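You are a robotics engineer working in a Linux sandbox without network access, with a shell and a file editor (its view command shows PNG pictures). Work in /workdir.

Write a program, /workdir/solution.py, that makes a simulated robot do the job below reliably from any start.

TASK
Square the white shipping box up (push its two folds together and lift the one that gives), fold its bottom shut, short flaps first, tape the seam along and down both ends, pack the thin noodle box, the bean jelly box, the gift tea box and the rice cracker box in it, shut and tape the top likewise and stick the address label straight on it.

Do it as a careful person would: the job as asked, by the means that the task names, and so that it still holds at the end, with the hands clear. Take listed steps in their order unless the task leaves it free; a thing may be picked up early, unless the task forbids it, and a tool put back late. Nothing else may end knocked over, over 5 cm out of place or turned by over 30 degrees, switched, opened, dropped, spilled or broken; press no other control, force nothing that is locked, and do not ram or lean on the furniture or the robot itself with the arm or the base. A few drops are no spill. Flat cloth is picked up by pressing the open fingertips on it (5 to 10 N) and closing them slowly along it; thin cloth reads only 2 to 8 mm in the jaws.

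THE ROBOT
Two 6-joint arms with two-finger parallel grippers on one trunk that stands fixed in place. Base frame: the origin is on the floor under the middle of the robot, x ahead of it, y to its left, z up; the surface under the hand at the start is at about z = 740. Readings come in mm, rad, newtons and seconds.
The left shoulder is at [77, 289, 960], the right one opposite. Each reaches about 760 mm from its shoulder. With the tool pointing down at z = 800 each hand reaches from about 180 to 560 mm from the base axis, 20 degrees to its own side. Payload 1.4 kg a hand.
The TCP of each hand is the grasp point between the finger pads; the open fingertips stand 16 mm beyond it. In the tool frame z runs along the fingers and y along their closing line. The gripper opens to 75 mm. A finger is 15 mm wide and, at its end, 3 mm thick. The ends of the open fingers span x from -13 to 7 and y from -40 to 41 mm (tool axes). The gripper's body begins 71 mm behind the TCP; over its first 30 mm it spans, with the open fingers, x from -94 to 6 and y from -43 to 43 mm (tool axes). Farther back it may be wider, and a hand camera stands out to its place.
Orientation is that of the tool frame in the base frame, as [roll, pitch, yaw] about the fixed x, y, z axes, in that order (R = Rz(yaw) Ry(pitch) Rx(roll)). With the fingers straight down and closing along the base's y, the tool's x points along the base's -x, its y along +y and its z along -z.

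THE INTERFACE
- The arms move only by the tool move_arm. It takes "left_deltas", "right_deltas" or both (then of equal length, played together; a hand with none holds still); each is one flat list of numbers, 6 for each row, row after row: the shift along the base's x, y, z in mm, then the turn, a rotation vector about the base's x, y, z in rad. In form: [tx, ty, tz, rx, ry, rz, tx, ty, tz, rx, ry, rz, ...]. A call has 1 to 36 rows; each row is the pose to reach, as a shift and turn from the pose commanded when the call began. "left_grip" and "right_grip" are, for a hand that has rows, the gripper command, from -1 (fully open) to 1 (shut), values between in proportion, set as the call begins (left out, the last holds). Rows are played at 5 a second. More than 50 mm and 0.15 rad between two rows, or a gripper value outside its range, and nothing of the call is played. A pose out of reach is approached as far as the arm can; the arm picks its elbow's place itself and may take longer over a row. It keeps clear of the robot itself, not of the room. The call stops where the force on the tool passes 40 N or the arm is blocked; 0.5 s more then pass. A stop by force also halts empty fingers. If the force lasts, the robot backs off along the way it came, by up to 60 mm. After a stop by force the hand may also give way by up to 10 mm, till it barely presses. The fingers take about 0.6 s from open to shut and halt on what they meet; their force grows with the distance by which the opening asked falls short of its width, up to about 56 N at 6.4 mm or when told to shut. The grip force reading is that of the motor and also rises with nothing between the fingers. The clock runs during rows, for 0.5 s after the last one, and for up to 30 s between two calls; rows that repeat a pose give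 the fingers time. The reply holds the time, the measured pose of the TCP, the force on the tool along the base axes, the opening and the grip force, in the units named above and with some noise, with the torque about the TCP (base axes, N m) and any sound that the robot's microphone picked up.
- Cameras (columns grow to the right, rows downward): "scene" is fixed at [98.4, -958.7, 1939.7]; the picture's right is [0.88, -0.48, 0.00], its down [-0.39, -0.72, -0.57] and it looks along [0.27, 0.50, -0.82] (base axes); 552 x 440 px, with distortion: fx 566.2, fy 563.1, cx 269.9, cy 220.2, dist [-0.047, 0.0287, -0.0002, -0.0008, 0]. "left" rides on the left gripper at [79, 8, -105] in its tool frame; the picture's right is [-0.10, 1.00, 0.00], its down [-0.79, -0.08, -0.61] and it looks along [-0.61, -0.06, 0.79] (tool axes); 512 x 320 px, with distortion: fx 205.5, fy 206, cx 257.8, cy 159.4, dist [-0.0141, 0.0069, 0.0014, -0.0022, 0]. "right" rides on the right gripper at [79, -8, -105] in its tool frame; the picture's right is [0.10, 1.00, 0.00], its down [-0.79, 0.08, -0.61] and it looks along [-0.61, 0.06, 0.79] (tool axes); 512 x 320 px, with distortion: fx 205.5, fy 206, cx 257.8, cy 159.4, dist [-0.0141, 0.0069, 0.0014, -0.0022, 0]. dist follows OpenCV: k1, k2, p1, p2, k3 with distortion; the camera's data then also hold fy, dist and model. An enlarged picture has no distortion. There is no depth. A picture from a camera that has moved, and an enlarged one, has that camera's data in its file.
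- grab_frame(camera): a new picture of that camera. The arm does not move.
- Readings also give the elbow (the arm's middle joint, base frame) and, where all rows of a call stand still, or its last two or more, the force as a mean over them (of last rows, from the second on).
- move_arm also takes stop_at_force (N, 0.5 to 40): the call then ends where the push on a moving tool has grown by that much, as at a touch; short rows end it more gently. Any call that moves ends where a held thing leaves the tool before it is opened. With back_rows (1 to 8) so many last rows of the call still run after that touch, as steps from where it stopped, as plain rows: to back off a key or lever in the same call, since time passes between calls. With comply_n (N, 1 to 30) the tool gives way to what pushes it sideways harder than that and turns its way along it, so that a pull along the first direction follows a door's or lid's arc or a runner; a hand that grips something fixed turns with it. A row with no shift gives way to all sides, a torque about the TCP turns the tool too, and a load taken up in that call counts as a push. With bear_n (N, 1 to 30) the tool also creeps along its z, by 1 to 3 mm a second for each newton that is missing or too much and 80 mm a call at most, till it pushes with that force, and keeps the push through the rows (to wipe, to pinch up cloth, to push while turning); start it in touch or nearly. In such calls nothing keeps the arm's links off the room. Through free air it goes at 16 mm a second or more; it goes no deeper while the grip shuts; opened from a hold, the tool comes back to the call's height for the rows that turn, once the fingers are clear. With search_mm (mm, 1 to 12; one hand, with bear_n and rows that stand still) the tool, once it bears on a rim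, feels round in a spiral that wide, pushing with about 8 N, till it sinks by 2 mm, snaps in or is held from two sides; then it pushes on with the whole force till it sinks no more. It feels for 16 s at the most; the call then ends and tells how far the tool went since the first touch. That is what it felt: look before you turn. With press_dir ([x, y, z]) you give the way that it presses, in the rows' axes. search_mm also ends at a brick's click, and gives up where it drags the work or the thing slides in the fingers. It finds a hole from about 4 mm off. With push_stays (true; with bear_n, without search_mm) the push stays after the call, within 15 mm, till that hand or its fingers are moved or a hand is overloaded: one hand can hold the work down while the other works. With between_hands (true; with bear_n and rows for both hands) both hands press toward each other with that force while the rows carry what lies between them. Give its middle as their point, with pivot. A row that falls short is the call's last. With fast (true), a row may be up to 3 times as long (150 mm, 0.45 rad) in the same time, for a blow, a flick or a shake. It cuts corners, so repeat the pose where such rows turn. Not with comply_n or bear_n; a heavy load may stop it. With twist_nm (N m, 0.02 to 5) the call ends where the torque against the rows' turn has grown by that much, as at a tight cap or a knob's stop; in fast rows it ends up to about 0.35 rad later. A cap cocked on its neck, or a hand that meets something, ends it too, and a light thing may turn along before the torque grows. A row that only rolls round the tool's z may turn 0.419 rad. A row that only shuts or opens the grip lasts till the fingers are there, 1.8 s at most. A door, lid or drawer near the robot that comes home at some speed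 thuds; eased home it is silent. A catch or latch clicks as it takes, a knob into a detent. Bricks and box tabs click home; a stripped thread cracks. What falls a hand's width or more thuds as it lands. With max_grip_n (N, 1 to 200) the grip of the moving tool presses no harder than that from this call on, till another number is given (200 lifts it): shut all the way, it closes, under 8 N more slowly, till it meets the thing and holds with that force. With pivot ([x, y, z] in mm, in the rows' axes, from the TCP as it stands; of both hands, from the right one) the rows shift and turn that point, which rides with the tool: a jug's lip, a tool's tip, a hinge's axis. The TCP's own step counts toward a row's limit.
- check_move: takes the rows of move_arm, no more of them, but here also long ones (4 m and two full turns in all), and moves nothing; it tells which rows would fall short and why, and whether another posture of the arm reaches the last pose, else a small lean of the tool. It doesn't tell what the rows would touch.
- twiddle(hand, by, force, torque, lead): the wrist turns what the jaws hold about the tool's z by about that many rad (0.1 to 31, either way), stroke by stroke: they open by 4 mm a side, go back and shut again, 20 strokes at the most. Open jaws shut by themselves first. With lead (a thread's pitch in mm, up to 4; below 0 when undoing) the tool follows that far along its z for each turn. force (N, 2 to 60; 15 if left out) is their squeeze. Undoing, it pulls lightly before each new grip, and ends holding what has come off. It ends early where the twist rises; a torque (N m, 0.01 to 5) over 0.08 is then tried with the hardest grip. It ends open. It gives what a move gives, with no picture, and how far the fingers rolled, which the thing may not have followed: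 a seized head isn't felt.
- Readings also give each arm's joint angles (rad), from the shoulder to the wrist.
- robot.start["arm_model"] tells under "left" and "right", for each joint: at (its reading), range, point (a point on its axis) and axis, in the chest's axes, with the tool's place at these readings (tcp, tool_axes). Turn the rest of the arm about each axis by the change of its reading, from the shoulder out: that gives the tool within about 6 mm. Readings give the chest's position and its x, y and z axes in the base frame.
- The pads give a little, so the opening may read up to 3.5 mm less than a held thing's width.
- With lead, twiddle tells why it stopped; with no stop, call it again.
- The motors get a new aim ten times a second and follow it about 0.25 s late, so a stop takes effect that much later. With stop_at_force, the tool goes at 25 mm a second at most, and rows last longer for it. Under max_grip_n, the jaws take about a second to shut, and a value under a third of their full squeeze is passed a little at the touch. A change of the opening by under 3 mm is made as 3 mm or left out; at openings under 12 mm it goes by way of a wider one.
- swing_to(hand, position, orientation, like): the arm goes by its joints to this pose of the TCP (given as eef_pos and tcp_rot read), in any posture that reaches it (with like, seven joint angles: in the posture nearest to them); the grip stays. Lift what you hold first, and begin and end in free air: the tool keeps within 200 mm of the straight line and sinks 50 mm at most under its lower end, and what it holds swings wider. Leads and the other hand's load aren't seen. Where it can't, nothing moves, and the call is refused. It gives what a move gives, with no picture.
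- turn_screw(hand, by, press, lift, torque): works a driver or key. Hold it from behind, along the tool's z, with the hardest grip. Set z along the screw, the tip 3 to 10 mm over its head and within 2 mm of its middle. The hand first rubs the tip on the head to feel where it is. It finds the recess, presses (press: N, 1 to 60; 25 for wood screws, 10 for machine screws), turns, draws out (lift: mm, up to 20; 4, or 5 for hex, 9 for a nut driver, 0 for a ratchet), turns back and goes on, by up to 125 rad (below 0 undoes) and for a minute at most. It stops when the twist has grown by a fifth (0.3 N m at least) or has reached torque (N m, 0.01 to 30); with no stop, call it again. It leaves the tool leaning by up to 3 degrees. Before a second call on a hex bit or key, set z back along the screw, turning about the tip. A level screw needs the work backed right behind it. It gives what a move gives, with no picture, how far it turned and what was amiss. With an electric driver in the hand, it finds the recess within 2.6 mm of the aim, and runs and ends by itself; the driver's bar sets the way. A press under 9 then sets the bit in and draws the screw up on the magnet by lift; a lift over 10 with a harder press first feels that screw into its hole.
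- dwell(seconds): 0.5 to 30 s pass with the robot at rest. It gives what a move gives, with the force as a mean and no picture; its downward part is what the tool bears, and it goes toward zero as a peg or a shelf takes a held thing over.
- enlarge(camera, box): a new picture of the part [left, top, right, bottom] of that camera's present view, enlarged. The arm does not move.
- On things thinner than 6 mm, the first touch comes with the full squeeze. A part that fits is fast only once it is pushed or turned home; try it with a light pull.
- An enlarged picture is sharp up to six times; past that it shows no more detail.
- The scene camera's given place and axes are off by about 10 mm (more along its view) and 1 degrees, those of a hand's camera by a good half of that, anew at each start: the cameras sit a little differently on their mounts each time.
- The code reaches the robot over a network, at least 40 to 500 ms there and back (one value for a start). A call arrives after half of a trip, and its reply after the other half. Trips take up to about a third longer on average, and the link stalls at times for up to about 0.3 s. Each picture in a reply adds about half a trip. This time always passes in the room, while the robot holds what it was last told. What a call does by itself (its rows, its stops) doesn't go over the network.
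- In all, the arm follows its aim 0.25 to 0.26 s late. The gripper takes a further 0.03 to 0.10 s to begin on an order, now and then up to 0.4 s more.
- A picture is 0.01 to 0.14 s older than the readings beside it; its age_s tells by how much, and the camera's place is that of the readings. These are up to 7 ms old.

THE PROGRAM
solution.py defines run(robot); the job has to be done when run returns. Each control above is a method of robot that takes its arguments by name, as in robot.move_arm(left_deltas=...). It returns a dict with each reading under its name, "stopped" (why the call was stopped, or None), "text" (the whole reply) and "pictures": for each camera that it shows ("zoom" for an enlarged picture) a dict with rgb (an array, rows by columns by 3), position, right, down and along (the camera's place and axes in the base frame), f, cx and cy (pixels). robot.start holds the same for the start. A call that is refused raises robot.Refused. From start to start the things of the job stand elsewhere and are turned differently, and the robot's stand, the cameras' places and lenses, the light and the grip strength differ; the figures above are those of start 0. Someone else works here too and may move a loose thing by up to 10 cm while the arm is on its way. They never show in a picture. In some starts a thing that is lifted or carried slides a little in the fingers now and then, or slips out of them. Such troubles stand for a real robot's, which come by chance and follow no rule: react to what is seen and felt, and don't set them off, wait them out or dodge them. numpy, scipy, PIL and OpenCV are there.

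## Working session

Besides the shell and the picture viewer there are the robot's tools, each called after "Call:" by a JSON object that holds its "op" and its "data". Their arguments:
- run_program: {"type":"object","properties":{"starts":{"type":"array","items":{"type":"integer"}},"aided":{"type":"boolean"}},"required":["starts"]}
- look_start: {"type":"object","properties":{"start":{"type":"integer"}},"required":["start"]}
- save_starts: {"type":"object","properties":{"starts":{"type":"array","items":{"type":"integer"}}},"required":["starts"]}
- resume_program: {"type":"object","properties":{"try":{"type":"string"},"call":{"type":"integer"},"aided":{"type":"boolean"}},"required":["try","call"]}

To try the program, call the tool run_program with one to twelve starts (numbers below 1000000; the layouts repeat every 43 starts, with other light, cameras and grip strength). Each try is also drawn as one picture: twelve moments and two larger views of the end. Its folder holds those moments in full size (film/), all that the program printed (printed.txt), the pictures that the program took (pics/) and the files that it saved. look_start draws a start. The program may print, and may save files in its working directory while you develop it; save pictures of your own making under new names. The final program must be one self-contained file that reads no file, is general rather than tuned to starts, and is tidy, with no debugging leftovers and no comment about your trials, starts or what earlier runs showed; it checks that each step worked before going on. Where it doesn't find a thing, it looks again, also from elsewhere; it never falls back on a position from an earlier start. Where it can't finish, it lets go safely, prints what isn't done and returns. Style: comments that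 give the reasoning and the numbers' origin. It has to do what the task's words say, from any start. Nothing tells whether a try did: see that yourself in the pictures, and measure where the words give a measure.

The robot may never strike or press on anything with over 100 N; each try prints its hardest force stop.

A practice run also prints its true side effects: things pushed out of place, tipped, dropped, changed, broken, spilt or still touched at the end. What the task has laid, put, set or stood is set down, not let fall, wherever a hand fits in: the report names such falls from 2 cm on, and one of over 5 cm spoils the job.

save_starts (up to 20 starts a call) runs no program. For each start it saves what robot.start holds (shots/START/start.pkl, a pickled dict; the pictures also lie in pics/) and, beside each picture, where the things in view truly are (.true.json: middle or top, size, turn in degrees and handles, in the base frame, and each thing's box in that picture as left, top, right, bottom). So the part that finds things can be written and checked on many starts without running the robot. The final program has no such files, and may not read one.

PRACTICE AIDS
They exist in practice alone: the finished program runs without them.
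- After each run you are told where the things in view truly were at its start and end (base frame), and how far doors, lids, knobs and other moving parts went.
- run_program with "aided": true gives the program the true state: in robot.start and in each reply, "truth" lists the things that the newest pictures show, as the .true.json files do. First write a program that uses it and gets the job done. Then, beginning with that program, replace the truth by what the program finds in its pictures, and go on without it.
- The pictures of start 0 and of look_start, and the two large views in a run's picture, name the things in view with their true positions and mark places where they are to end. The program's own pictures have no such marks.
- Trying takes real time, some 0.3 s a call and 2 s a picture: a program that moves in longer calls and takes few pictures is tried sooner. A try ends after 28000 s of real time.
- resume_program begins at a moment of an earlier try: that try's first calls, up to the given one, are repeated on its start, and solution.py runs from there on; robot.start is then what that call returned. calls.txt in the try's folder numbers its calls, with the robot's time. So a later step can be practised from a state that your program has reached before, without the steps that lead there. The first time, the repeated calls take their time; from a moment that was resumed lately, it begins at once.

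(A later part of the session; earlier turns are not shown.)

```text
truly, at the start (base frame, mm): white shipping box middle [408.0, -168.0, 742.0], turned -75.0 degrees; thin noodle box middle [453.0, 335.0, 754.0], turned 158.0 degrees; white shipping box inside top [365.0, -180.0, 828.0], turned -75.0 degrees; bean jelly box middle [407.0, 53.0, 755.0], turned -168.0 degrees; gift tea box middle [332.0, 169.0, 760.0], turned 3.0 degrees; rice cracker box middle [515.0, 176.0, 760.0], turned -107.0 degrees; address label middle [606.0, 132.0, 815.0], turned -93.0 degrees; white shipping box left bottom flap middle [312.0, -158.0, 749.0], turned to 0.0 degrees (shut 90.0, open 0.0); white shipping box front bottom flap middle [318.0, -193.0, 742.0], turned to 0.0 degrees (shut 90.0, open 0.0); white shipping box left wall middle [399.0, -134.0, 749.0], turned to 2.0 degrees (shut 90.0, open 0.0); white shipping box left top flap middle [486.0, -111.0, 749.0], turned to 0.0 degrees (shut 90.0, open 0.0); white shipping box front top flap middle [499.0, -144.0, 742.0], turned to 0.0 degrees (shut 90.0, open 0.0); white shipping box back bottom flap middle [361.0, -357.0, 752.0], turned to 0.0 degrees (shut 90.0, open 0.0); white shipping box back wall middle [452.0, -333.0, 752.0], turned to 178.0 degrees (shut 90.0, open 0.0); white shipping box back top flap middle [543.0, -308.0, 752.0], turned to 0.0 degrees (shut 90.0, open 0.0)
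truly, at the end (base frame, mm): white shipping box middle [409.0, -329.0, 792.0], turned 173.0 degrees; address label middle [425.0, -200.0, 845.0], turned -96.0 degrees; blue tape gun middle [502.0, -590.0, 769.0], turned -5.0 degrees; white shipping box front top flap middle [415.0, -286.0, 843.0], turned to 90.1 degrees (shut 90.0, open 0.0); white shipping box right top flap middle [341.0, -233.0, 839.0], turned to 89.9 degrees (shut 90.0, open 0.0); white shipping box left top flap middle [497.0, -252.0, 839.0], turned to 89.9 degrees (shut 90.0, open 0.0); white shipping box front bottom flap middle [415.0, -286.0, 742.0], turned to 90.0 degrees (shut 90.0, open 0.0); white shipping box right wall middle [298.0, -228.0, 792.0], turned to 89.3 degrees (shut 90.0, open 0.0); white shipping box back top flap middle [423.0, -199.0, 843.0], turned to 90.2 degrees (shut 90.0, open 0.0)
truly, parts that move: white shipping box left bottom flap turns from 90 (shut) to 0 (open) degrees: 0 at the start, 0 to 107.4 on the way, 89.7 at the end; white shipping box front bottom flap turns from 90 (shut) to 0 (open) degrees: 0 at the start, 0 to 90.3 on the way, 90 at the end; white shipping box left wall turns from 90 (shut) to 0 (open) degrees: 2 at the start, 2 to 135 on the way, 89.3 at the end; white shipping box left top flap turns from 90 (shut) to 0 (open) degrees: 0 at the start, 0 to 102.3 on the way, 89.9 at the end; white shipping box front top flap turns from 90 (shut) to 0 (open) degrees: 0 at the start, -1.4 to 90.3 on the way, 90.1 at the end; white shipping box back bottom flap turns from 90 (shut) to 0 (open) degrees: 0 at the start, -0.8 to 90.3 on the way, 90 at the end; white shipping box back wall turns from 90 (shut) to 0 (open) degrees: 178 at the start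, 45 to 178 on the way, 90.7 at the end; white shipping box back top flap turns from 90 (shut) to 0 (open) degrees: 0 at the start, -0.4 to 90.3 on the way, 90.2 at the end

start 340: the program ran to its end; ended at 1588 s after 751 calls; force stops 0; side effects: none; picture: runs/107_start340/film.png
truly, at the start (base frame, mm): thin noodle box middle [675.0, 289.0, 754.0], turned 112.0 degrees; white shipping box inside top [348.0, -120.0, 828.0], turned -78.0 degrees; bean jelly box middle [372.0, 72.0, 755.0], turned 7.0 degrees; gift tea box middle [354.0, 171.0, 760.0], turned 7.0 degrees; rice cracker box middle [490.0, 330.0, 760.0], turned -159.0 degrees; address label middle [527.0, 125.0, 815.0], turned -79.0 degrees; white shipping box left bottom flap middle [296.0, -96.0, 749.0], turned to 0.0 degrees (shut 90.0, open 0.0); white shipping box front bottom flap middle [300.0, -131.0, 742.0], turned to 0.0 degrees (shut 90.0, open 0.0); white shipping box left wall middle [384.0, -76.0, 749.0], turned to 2.0 degrees (shut 90.0, open 0.0); white shipping box left top flap middle [472.0, -57.0, 749.0], turned to 0.0 degrees (shut 90.0, open 0.0); white shipping box front top flap middle [483.0, -91.0, 742.0], turned to 0.0 degrees (shut 90.0, open 0.0); white shipping box back bottom flap middle [336.0, -297.0, 752.0], turned to 0.0 degrees (shut 90.0, open 0.0); white shipping box back wall middle [428.0, -277.0, 752.0], turned to 178.0 degrees (shut 90.0, open 0.0); white shipping box back top flap middle [519.0, -257.0, 752.0], turned to 0.0 degrees (shut 90.0, open 0.0); label feeder middle [553.0, 130.0, 777.0], turned -79.0 degrees; box leaflet middle [703.0, -196.0, 873.0], turned -90.0 degrees
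truly, at the end (base frame, mm): white shipping box middle [408.0, -324.0, 792.0], turned 177.0 degrees; address label middle [418.0, -196.0, 845.0], turned -94.0 degrees; blue tape gun middle [483.0, -579.0, 769.0], turned 21.0 degrees; white shipping box front top flap middle [410.0, -281.0, 843.0], turned to 90.1 degrees (shut 90.0, open 0.0); white shipping box right top flap middle [334.0, -232.0, 839.0], turned to 89.9 degrees (shut 90.0, open 0.0); white shipping box left top flap middle [491.0, -242.0, 839.0], turned to 89.9 degrees (shut 90.0, open 0.0); white shipping box front bottom flap middle [410.0, -281.0, 742.0], turned to 90.0 degrees (shut 90.0, open 0.0); white shipping box right wall middle [291.0, -230.0, 792.0], turned to 89.7 degrees (shut 90.0, open 0.0); white shipping box back top flap middle [415.0, -194.0, 843.0], turned to 90.1 degrees (shut 90.0, open 0.0)
truly, parts that move: white shipping box left bottom flap turns from 90 (shut) to 0 (open) degrees: 0 at the start, 0 to 104.2 on the way, 89.7 at the end; white shipping box front bottom flap turns from 90 (shut) to 0 (open) degrees: 0 at the start, 0 to 90.3 on the way, 90 at the end; white shipping box left wall turns from 90 (shut) to 0 (open) degrees: 2 at the start, 2 to 135 on the way, 89.7 at the end; white shipping box left top flap turns from 90 (shut) to 0 (open) degrees: 0 at the start, 0 to 102.9 on the way, 89.9 at the end; white shipping box front top flap turns from 90 (shut) to 0 (open) degrees: 0 at the start, -8.6 to 90.3 on the way, 90.1 at the end; white shipping box back bottom flap turns from 90 (shut) to 0 (open) degrees: 0 at the start, 0 to 90.3 on the way, 90 at the end; white shipping box back wall turns from 90 (shut) to 0 (open) degrees: 178 at the start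, 45 to 178 on the way, 90.3 at the end; white shipping box back top flap turns from 90 (shut) to 0 (open) degrees: 0 at the start, 0 to 90.3 on the way, 90.1 at the end

start 341: the program ran to its end; ended at 1693 s after 734 calls; force stops 0; side effects: none; picture: runs/107_start341/film.png
truly, at the start (base frame, mm): white shipping box middle [540.0, -304.0, 742.0], turned -84.0 degrees; thin noodle box middle [523.0, 163.0, 754.0], turned 98.0 degrees; white shipping box inside top [496.0, -308.0, 828.0], turned -84.0 degrees; bean jelly box middle [380.0, 151.0, 755.0], turned -169.0 degrees; gift tea box middle [468.0, -101.0, 760.0], turned 68.0 degrees; rice cracker box middle [386.0, 28.0, 760.0], turned -86.0 degrees; address label middle [617.0, 6.0, 815.0], turned -85.0 degrees; white shipping box left bottom flap middle [447.0, -278.0, 749.0], turned to 0.0 degrees (shut 90.0, open 0.0); white shipping box front bottom flap middle [447.0, -314.0, 742.0], turned to 0.0 degrees (shut 90.0, open 0.0); white shipping box left wall middle [536.0, -269.0, 749.0], turned to 2.0 degrees (shut 90.0, open 0.0); white shipping box back bottom flap middle [465.0, -483.0, 752.0], turned to 0.0 degrees (shut 90.0, open 0.0); white shipping box right bottom flap middle [473.0, -517.0, 745.0], turned to -0.0 degrees (shut 90.0, open 0.0); white shipping box left top flap middle [626.0, -259.0, 749.0], turned to 0.0 degrees (shut 90.0, open 0.0); white shipping box back wall middle [558.0, -473.0, 752.0], turned to 178.0 degrees (shut 90.0, open 0.0); white shipping box front top flap middle [633.0, -294.0, 742.0], turned to 0.0 degrees (shut 90.0, open 0.0)
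truly, at the end (base frame, mm): white shipping box middle [433.0, -318.0, 792.0], turned 174.0 degrees; address label middle [452.0, -189.0, 845.0], turned -97.0 degrees; blue tape gun middle [501.0, -691.0, 769.0], turned 11.0 degrees; white shipping box front top flap middle [438.0, -276.0, 843.0], turned to 90.1 degrees (shut 90.0, open 0.0); white shipping box right top flap middle [363.0, -223.0, 839.0], turned to 89.9 degrees (shut 90.0, open 0.0); white shipping box left top flap middle [520.0, -241.0, 839.0], turned to 89.9 degrees (shut 90.0, open 0.0); white shipping box right wall middle [320.0, -219.0, 792.0], turned to 89.5 degrees (shut 90.0, open 0.0); white shipping box back top flap middle [446.0, -189.0, 843.0], turned to 90.1 degrees (shut 90.0, open 0.0)
truly, parts that move: white shipping box left bottom flap turns from 90 (shut) to 0 (open) degrees: 0 at the start, 0 to 95.6 on the way, 89.7 at the end; white shipping box front bottom flap turns from 90 (shut) to 0 (open) degrees: 0 at the start, 0 to 90.3 on the way, 90 at the end; white shipping box left wall turns from 90 (shut) to 0 (open) degrees: 2 at the start, 2 to 135 on the way, 89.5 at the end; white shipping box back bottom flap turns from 90 (shut) to 0 (open) degrees: 0 at the start, -0.9 to 90.3 on the way, 90 at the end; white shipping box right bottom flap turns from 90 (shut) to 0 (open) degrees: -0 at the start, -0 to 107.1 on the way, 89.9 at the end; white shipping box left top flap turns from 90 (shut) to 0 (open) degrees: 0 at the start, 0 to 103.8 on the way, 89.9 at the end; white shipping box back wall turns from 90 (shut) to 0 (open) degrees: 178 at the start, 45 to 178 on the way, 90.5 at the end; white shipping box front top flap turns from 90 (shut) to 0 (open) degrees: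 0 at the start, -1.2 to 90.3 on the way, 90.1 at the end

start 342: the program ran to its end; ended at 1554 s after 715 calls; force stops 0; side effects: none; picture: runs/107_start342/film.png
truly, at the start (base frame, mm): white shipping box middle [367.0, -117.0, 742.0], turned -76.0 degrees; thin noodle box middle [616.0, 281.0, 754.0], turned -160.0 degrees; white shipping box inside top [324.0, -127.0, 828.0], turned -76.0 degrees; bean jelly box middle [459.0, 105.0, 755.0], turned -92.0 degrees; gift tea box middle [336.0, 120.0, 760.0], turned -7.0 degrees; rice cracker box middle [368.0, 293.0, 760.0], turned 73.0 degrees; address label middle [584.0, 129.0, 815.0], turned -82.0 degrees; white shipping box left wall middle [359.0, -83.0, 749.0], turned to 2.0 degrees (shut 90.0, open 0.0); white shipping box left bottom flap middle [271.0, -104.0, 749.0], turned to 0.0 degrees (shut 90.0, open 0.0); white shipping box front bottom flap middle [276.0, -139.0, 742.0], turned to 0.0 degrees (shut 90.0, open 0.0); white shipping box left top flap middle [446.0, -61.0, 749.0], turned to 0.0 degrees (shut 90.0, open 0.0); white shipping box front top flap middle [458.0, -94.0, 742.0], turned to 0.0 degrees (shut 90.0, open 0.0); white shipping box back wall middle [407.0, -282.0, 752.0], turned to 178.0 degrees (shut 90.0, open 0.0); white shipping box back bottom flap middle [316.0, -304.0, 752.0], turned to 0.0 degrees (shut 90.0, open 0.0); white shipping box back top flap middle [499.0, -259.0, 752.0], turned to 0.0 degrees (shut 90.0, open 0.0); label feeder middle [610.0, 133.0, 777.0], turned -82.0 degrees
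truly, at the end (base frame, mm): white shipping box middle [417.0, -324.0, 792.0], turned 174.0 degrees; address label middle [430.0, -197.0, 845.0], turned -96.0 degrees; blue tape gun middle [537.0, -546.0, 769.0], turned 7.0 degrees; white shipping box front top flap middle [421.0, -281.0, 843.0], turned to 90.1 degrees (shut 90.0, open 0.0); white shipping box right top flap middle [347.0, -230.0, 839.0], turned to 89.9 degrees (shut 90.0, open 0.0); white shipping box left top flap middle [503.0, -246.0, 839.0], turned to 89.9 degrees (shut 90.0, open 0.0); white shipping box front bottom flap middle [421.0, -281.0, 742.0], turned to 90.0 degrees (shut 90.0, open 0.0); white shipping box right wall middle [304.0, -226.0, 792.0], turned to 89.9 degrees (shut 90.0, open 0.0); white shipping box back top flap middle [429.0, -195.0, 843.0], turned to 90.1 degrees (shut 90.0, open 0.0); white shipping box left wall middle [546.0, -250.0, 792.0], turned to 89.9 degrees (shut 90.0, open 0.0)
truly, parts that move: white shipping box left wall turns from 90 (shut) to 0 (open) degrees: 2 at the start, 2 to 135 on the way, 89.9 at the end; white shipping box left bottom flap turns from 90 (shut) to 0 (open) degrees: 0 at the start, 0 to 97.9 on the way, 89.7 at the end; white shipping box front bottom flap turns from 90 (shut) to 0 (open) degrees: 0 at the start, -0.1 to 90.3 on the way, 90 at the end; white shipping box left top flap turns from 90 (shut) to 0 (open) degrees: 0 at the start, 0 to 102.7 on the way, 89.9 at the end; white shipping box front top flap turns from 90 (shut) to 0 (open) degrees: 0 at the start, 0 to 90.3 on the way, 90.1 at the end; white shipping box back wall turns from 90 (shut) to 0 (open) degrees: 178 at the start, 45 to 178 on the way, 90.1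 at the end; white shipping box back bottom flap turns from 90 (shut) to 0 (open) degrees: 0 at the start, -0.9 to 90.3 on the way, 90 at the end; white shipping box back top flap turns from 90 (shut) to 0 (open) degrees: 0 at the start, -0.3 to 90.3 on the way, 90.1 at the end

start 343: the program ran to its end; ended at 1430 s after 684 calls; force stops 0; side effects: none; picture: runs/107_start343/film.png
truly, at the start (base frame, mm): thin noodle box middle [513.0, 228.0, 754.0], turned 136.0 degrees; white shipping box inside top [310.0, -249.0, 828.0], turned -74.0 degrees; bean jelly box middle [362.0, -43.0, 755.0], turned -3.0 degrees; gift tea box middle [326.0, 68.0, 760.0], turned -176.0 degrees; rice cracker box middle [375.0, 177.0, 760.0], turned 51.0 degrees; address label middle [501.0, 5.0, 815.0], turned -117.0 degrees; white shipping box left bottom flap middle [256.0, -228.0, 749.0], turned to 0.0 degrees (shut 90.0, open 0.0); white shipping box left wall middle [343.0, -203.0, 749.0], turned to 2.0 degrees (shut 90.0, open 0.0); white shipping box front bottom flap middle [262.0, -263.0, 742.0], turned to 0.0 degrees (shut 90.0, open 0.0); white shipping box left top flap middle [429.0, -178.0, 749.0], turned to 0.0 degrees (shut 90.0, open 0.0); white shipping box front top flap middle [442.0, -211.0, 742.0], turned to 0.0 degrees (shut 90.0, open 0.0); white shipping box back bottom flap middle [310.0, -426.0, 752.0], turned to 0.0 degrees (shut 90.0, open 0.0); white shipping box back wall middle [400.0, -400.0, 752.0], turned to 178.0 degrees (shut 90.0, open 0.0); white shipping box back top flap middle [490.0, -374.0, 752.0], turned to 0.0 degrees (shut 90.0, open 0.0); label feeder middle [525.0, -7.0, 777.0], turned -117.0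 degrees; white shipping box right bottom flap middle [323.0, -459.0, 745.0], turned to -0.0 degrees (shut 90.0, open 0.0)
truly, at the end (base frame, mm): white shipping box middle [419.0, -358.0, 792.0], turned 177.0 degrees; address label middle [424.0, -230.0, 845.0], turned -93.0 degrees; blue tape gun middle [430.0, -598.0, 769.0], turned 9.0 degrees; white shipping box front top flap middle [421.0, -315.0, 843.0], turned to 90.1 degrees (shut 90.0, open 0.0); white shipping box right top flap middle [345.0, -268.0, 839.0], turned to 89.9 degrees (shut 90.0, open 0.0); white shipping box left top flap middle [502.0, -274.0, 839.0], turned to 89.9 degrees (shut 90.0, open 0.0); white shipping box right wall middle [301.0, -265.0, 792.0], turned to 89.9 degrees (shut 90.0, open 0.0); white shipping box back top flap middle [425.0, -227.0, 843.0], turned to 90.1 degrees (shut 90.0, open 0.0); white shipping box front bottom flap middle [421.0, -315.0, 742.0], turned to 90.0 degrees (shut 90.0, open 0.0); white shipping box left wall middle [545.0, -276.0, 792.0], turned to 89.9 degrees (shut 90.0, open 0.0); box leaflet middle [728.0, -452.0, 873.0], turned -88.0 degrees
truly, parts that move: white shipping box left bottom flap turns from 90 (shut) to 0 (open) degrees: 0 at the start, 0 to 102.2 on the way, 89.7 at the end; white shipping box left wall turns from 90 (shut) to 0 (open) degrees: 2 at the start, 2 to 135 on the way, 89.9 at the end; white shipping box front bottom flap turns from 90 (shut) to 0 (open) degrees: 0 at the start, -1.5 to 90.3 on the way, 90 at the end; white shipping box left top flap turns from 90 (shut) to 0 (open) degrees: 0 at the start, 0 to 103.7 on the way, 89.9 at the end; white shipping box front top flap turns from 90 (shut) to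 0 (open) degrees: 0 at the start, 0 to 90.3 on the way, 90.1 at the end; white shipping box back bottom flap turns from 90 (shut) to 0 (open) degrees: 0 at the start, -1.5 to 90.3 on the way, 90 at the end; white shipping box back wall turns from 90 (shut) to 0 (open) degrees: 178 at the start, 45 to 178 on the way, 90.1 at the end; white shipping box back top flap turns from 90 (shut) to 0 (open) degrees: 0 at the start, -0.4 to 90.3 on the way, 90.1 at the end

start 344: the program ran to its end; ended at 1499 s after 667 calls; force stops 0; side effects: none; picture: runs/107_start344/film.png
truly, at the start (base frame, mm): white shipping box middle [407.0, -203.0, 742.0], turned -99.0 degrees; thin noodle box middle [559.0, 148.0, 754.0], turned -15.0 degrees; white shipping box inside top [363.0, -196.0, 828.0], turned -99.0 degrees; bean jelly box middle [393.0, -26.0, 755.0], turned -8.0 degrees; gift tea box middle [407.0, 55.0, 760.0], turned -1.0 degrees; rice cracker box middle [396.0, 154.0, 760.0], turned -90.0 degrees; address label middle [597.0, -10.0, 815.0], turned -67.0 degrees; white shipping box left bottom flap middle [324.0, -154.0, 749.0], turned to 0.0 degrees (shut 90.0, open 0.0); white shipping box front bottom flap middle [315.0, -188.0, 742.0], turned to 0.0 degrees (shut 90.0, open 0.0); white shipping box left wall middle [413.0, -168.0, 749.0], turned to 2.0 degrees (shut 90.0, open 0.0); white shipping box back bottom flap middle [287.0, -355.0, 752.0], turned to 0.0 degrees (shut 90.0, open 0.0); white shipping box back wall middle [380.0, -371.0, 752.0], turned to 178.0 degrees (shut 90.0, open 0.0); white shipping box right bottom flap middle [285.0, -391.0, 745.0], turned to -0.0 degrees (shut 90.0, open 0.0); white shipping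 box left top flap middle [502.0, -183.0, 749.0], turned to 0.0 degrees (shut 90.0, open 0.0); white shipping box front top flap middle [500.0, -218.0, 742.0], turned to 0.0 degrees (shut 90.0, open 0.0); white shipping box right wall middle [374.0, -405.0, 745.0], turned to 2.0 degrees (shut 90.0, open 0.0)
truly, at the end (base frame, mm): white shipping box middle [425.0, -330.0, 792.0], turned 175.0 degrees; address label middle [432.0, -203.0, 845.0], turned -93.0 degrees; blue tape gun middle [462.0, -657.0, 769.0], turned 3.0 degrees; white shipping box front top flap middle [429.0, -287.0, 843.0], turned to 90.1 degrees (shut 90.0, open 0.0); white shipping box right top flap middle [351.0, -235.0, 839.0], turned to 89.9 degrees (shut 90.0, open 0.0); white shipping box left top flap middle [507.0, -251.0, 839.0], turned to 89.9 degrees (shut 90.0, open 0.0); white shipping box front bottom flap middle [429.0, -287.0, 742.0], turned to 90.0 degrees (shut 90.0, open 0.0); white shipping box right wall middle [308.0, -233.0, 792.0], turned to 87.9 degrees (shut 90.0, open 0.0); white shipping box back top flap middle [430.0, -199.0, 843.0], turned to 90.1 degrees (shut 90.0, open 0.0); white shipping box left wall middle [551.0, -253.0, 792.0], turned to 87.9 degrees (shut 90.0, open 0.0)
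truly, parts that move: white shipping box left bottom flap turns from 90 (shut) to 0 (open) degrees: 0 at the start, 0 to 96.5 on the way, 89.7 at the end; white shipping box front bottom flap turns from 90 (shut) to 0 (open) degrees: 0 at the start, 0 to 90.3 on the way, 90 at the end; white shipping box left wall turns from 90 (shut) to 0 (open) degrees: 2 at the start, 2 to 135 on the way, 87.9 at the end; white shipping box back bottom flap turns from 90 (shut) to 0 (open) degrees: 0 at the start, -0.9 to 90.3 on the way, 90 at the end; white shipping box back wall turns from 90 (shut) to 0 (open) degrees: 178 at the start, 45 to 178 on the way, 92.1 at the end; white shipping box right bottom flap turns from 90 (shut) to 0 (open) degrees: -0 at the start, -0 to 104.7 on the way, 89.7 at the end; white shipping box left top flap turns from 90 (shut) to 0 (open) degrees: 0 at the start, 0 to 104.1 on the way, 89.9 at the end; white shipping box front top flap turns from 90 (shut) to 0 (open) degrees: 0 at the start, -1.1 to 90.3 on the way, 90.1 at the end
```

```bash
cd /workdir && ls runs | tail -30 && ls runs/107_start333 runs/107_start333/film
```

```text
103_start126
103_start75
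103_start79
103_start83
104_start122
104_start126
104_start161
104_start165
104_start169
104_start172
104_start173
104_start175
104_start176
104_start178
104_start183
104_start186
105_start161
106_start161
107_start333
107_start334
107_start335
107_start336
107_start337
107_start338
107_start339
107_start340
107_start341
107_start342
107_start343
107_start344
runs/107_start333:
calls.txt
film
film.png
pics
printed.txt
solution.py

runs/107_start333/film:
00_0s.png
01_43s.png
02_84s.png
03_158s.png
04_222s.png
05_313s.png
06_492s.png
07_674s.png
08_876s.png
09_1024s.png
10_1202s.png
11_1397s.png
ctx18: new module steps0.py (Handling: helpers, gun, goods). choose_station sets goods aside (clearing); x=380 as last resort; right-only drag converges; choose() also weighs grazing; label station >= (415,-280). dry2.py N>=43 = made-up layouts (shifted); d.sh [from to].
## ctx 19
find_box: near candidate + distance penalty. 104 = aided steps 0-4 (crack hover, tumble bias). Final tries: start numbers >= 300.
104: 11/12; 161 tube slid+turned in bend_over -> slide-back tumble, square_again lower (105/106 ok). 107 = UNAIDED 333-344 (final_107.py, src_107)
```

```bash
cd /workdir && cat runs/107_start337/printed.txt; ls runs/107_start337/pics | tail -20; wc -l src/*.py
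```

```text
Trouble with taping the bottom: stopped in row 1 (right hand): the held thing left the tool; the commanded pose is now the measured one
Trouble with taping the bottom: the tape gun is not to be seen
Trouble with taping the bottom: the tape gun is not to be seen
Trouble with taping the bottom: the tape gun is not to be seen
Not done: taping the bottom, turning the box over, packing, setting it straight again, folding the top shut, taping the top, laying the label on, smoothing it down, putting the tape gun back.
408_right.json
408_right.png
411_left.json
411_left.png
412_right.json
412_right.png
414_left.json
414_left.png
415_right.json
415_right.png
417_left.json
417_left.png
419_left.json
419_left.png
423_right.json
423_right.png
425_right.json
425_right.png
427_right.json
427_right.png
   383 src/core.py
   376 src/steps0.py
   260 src/steps1.py
   347 src/steps2.py
   335 src/steps3.py
   211 src/survey.py
   370 src/vision.py
  2282 total
```

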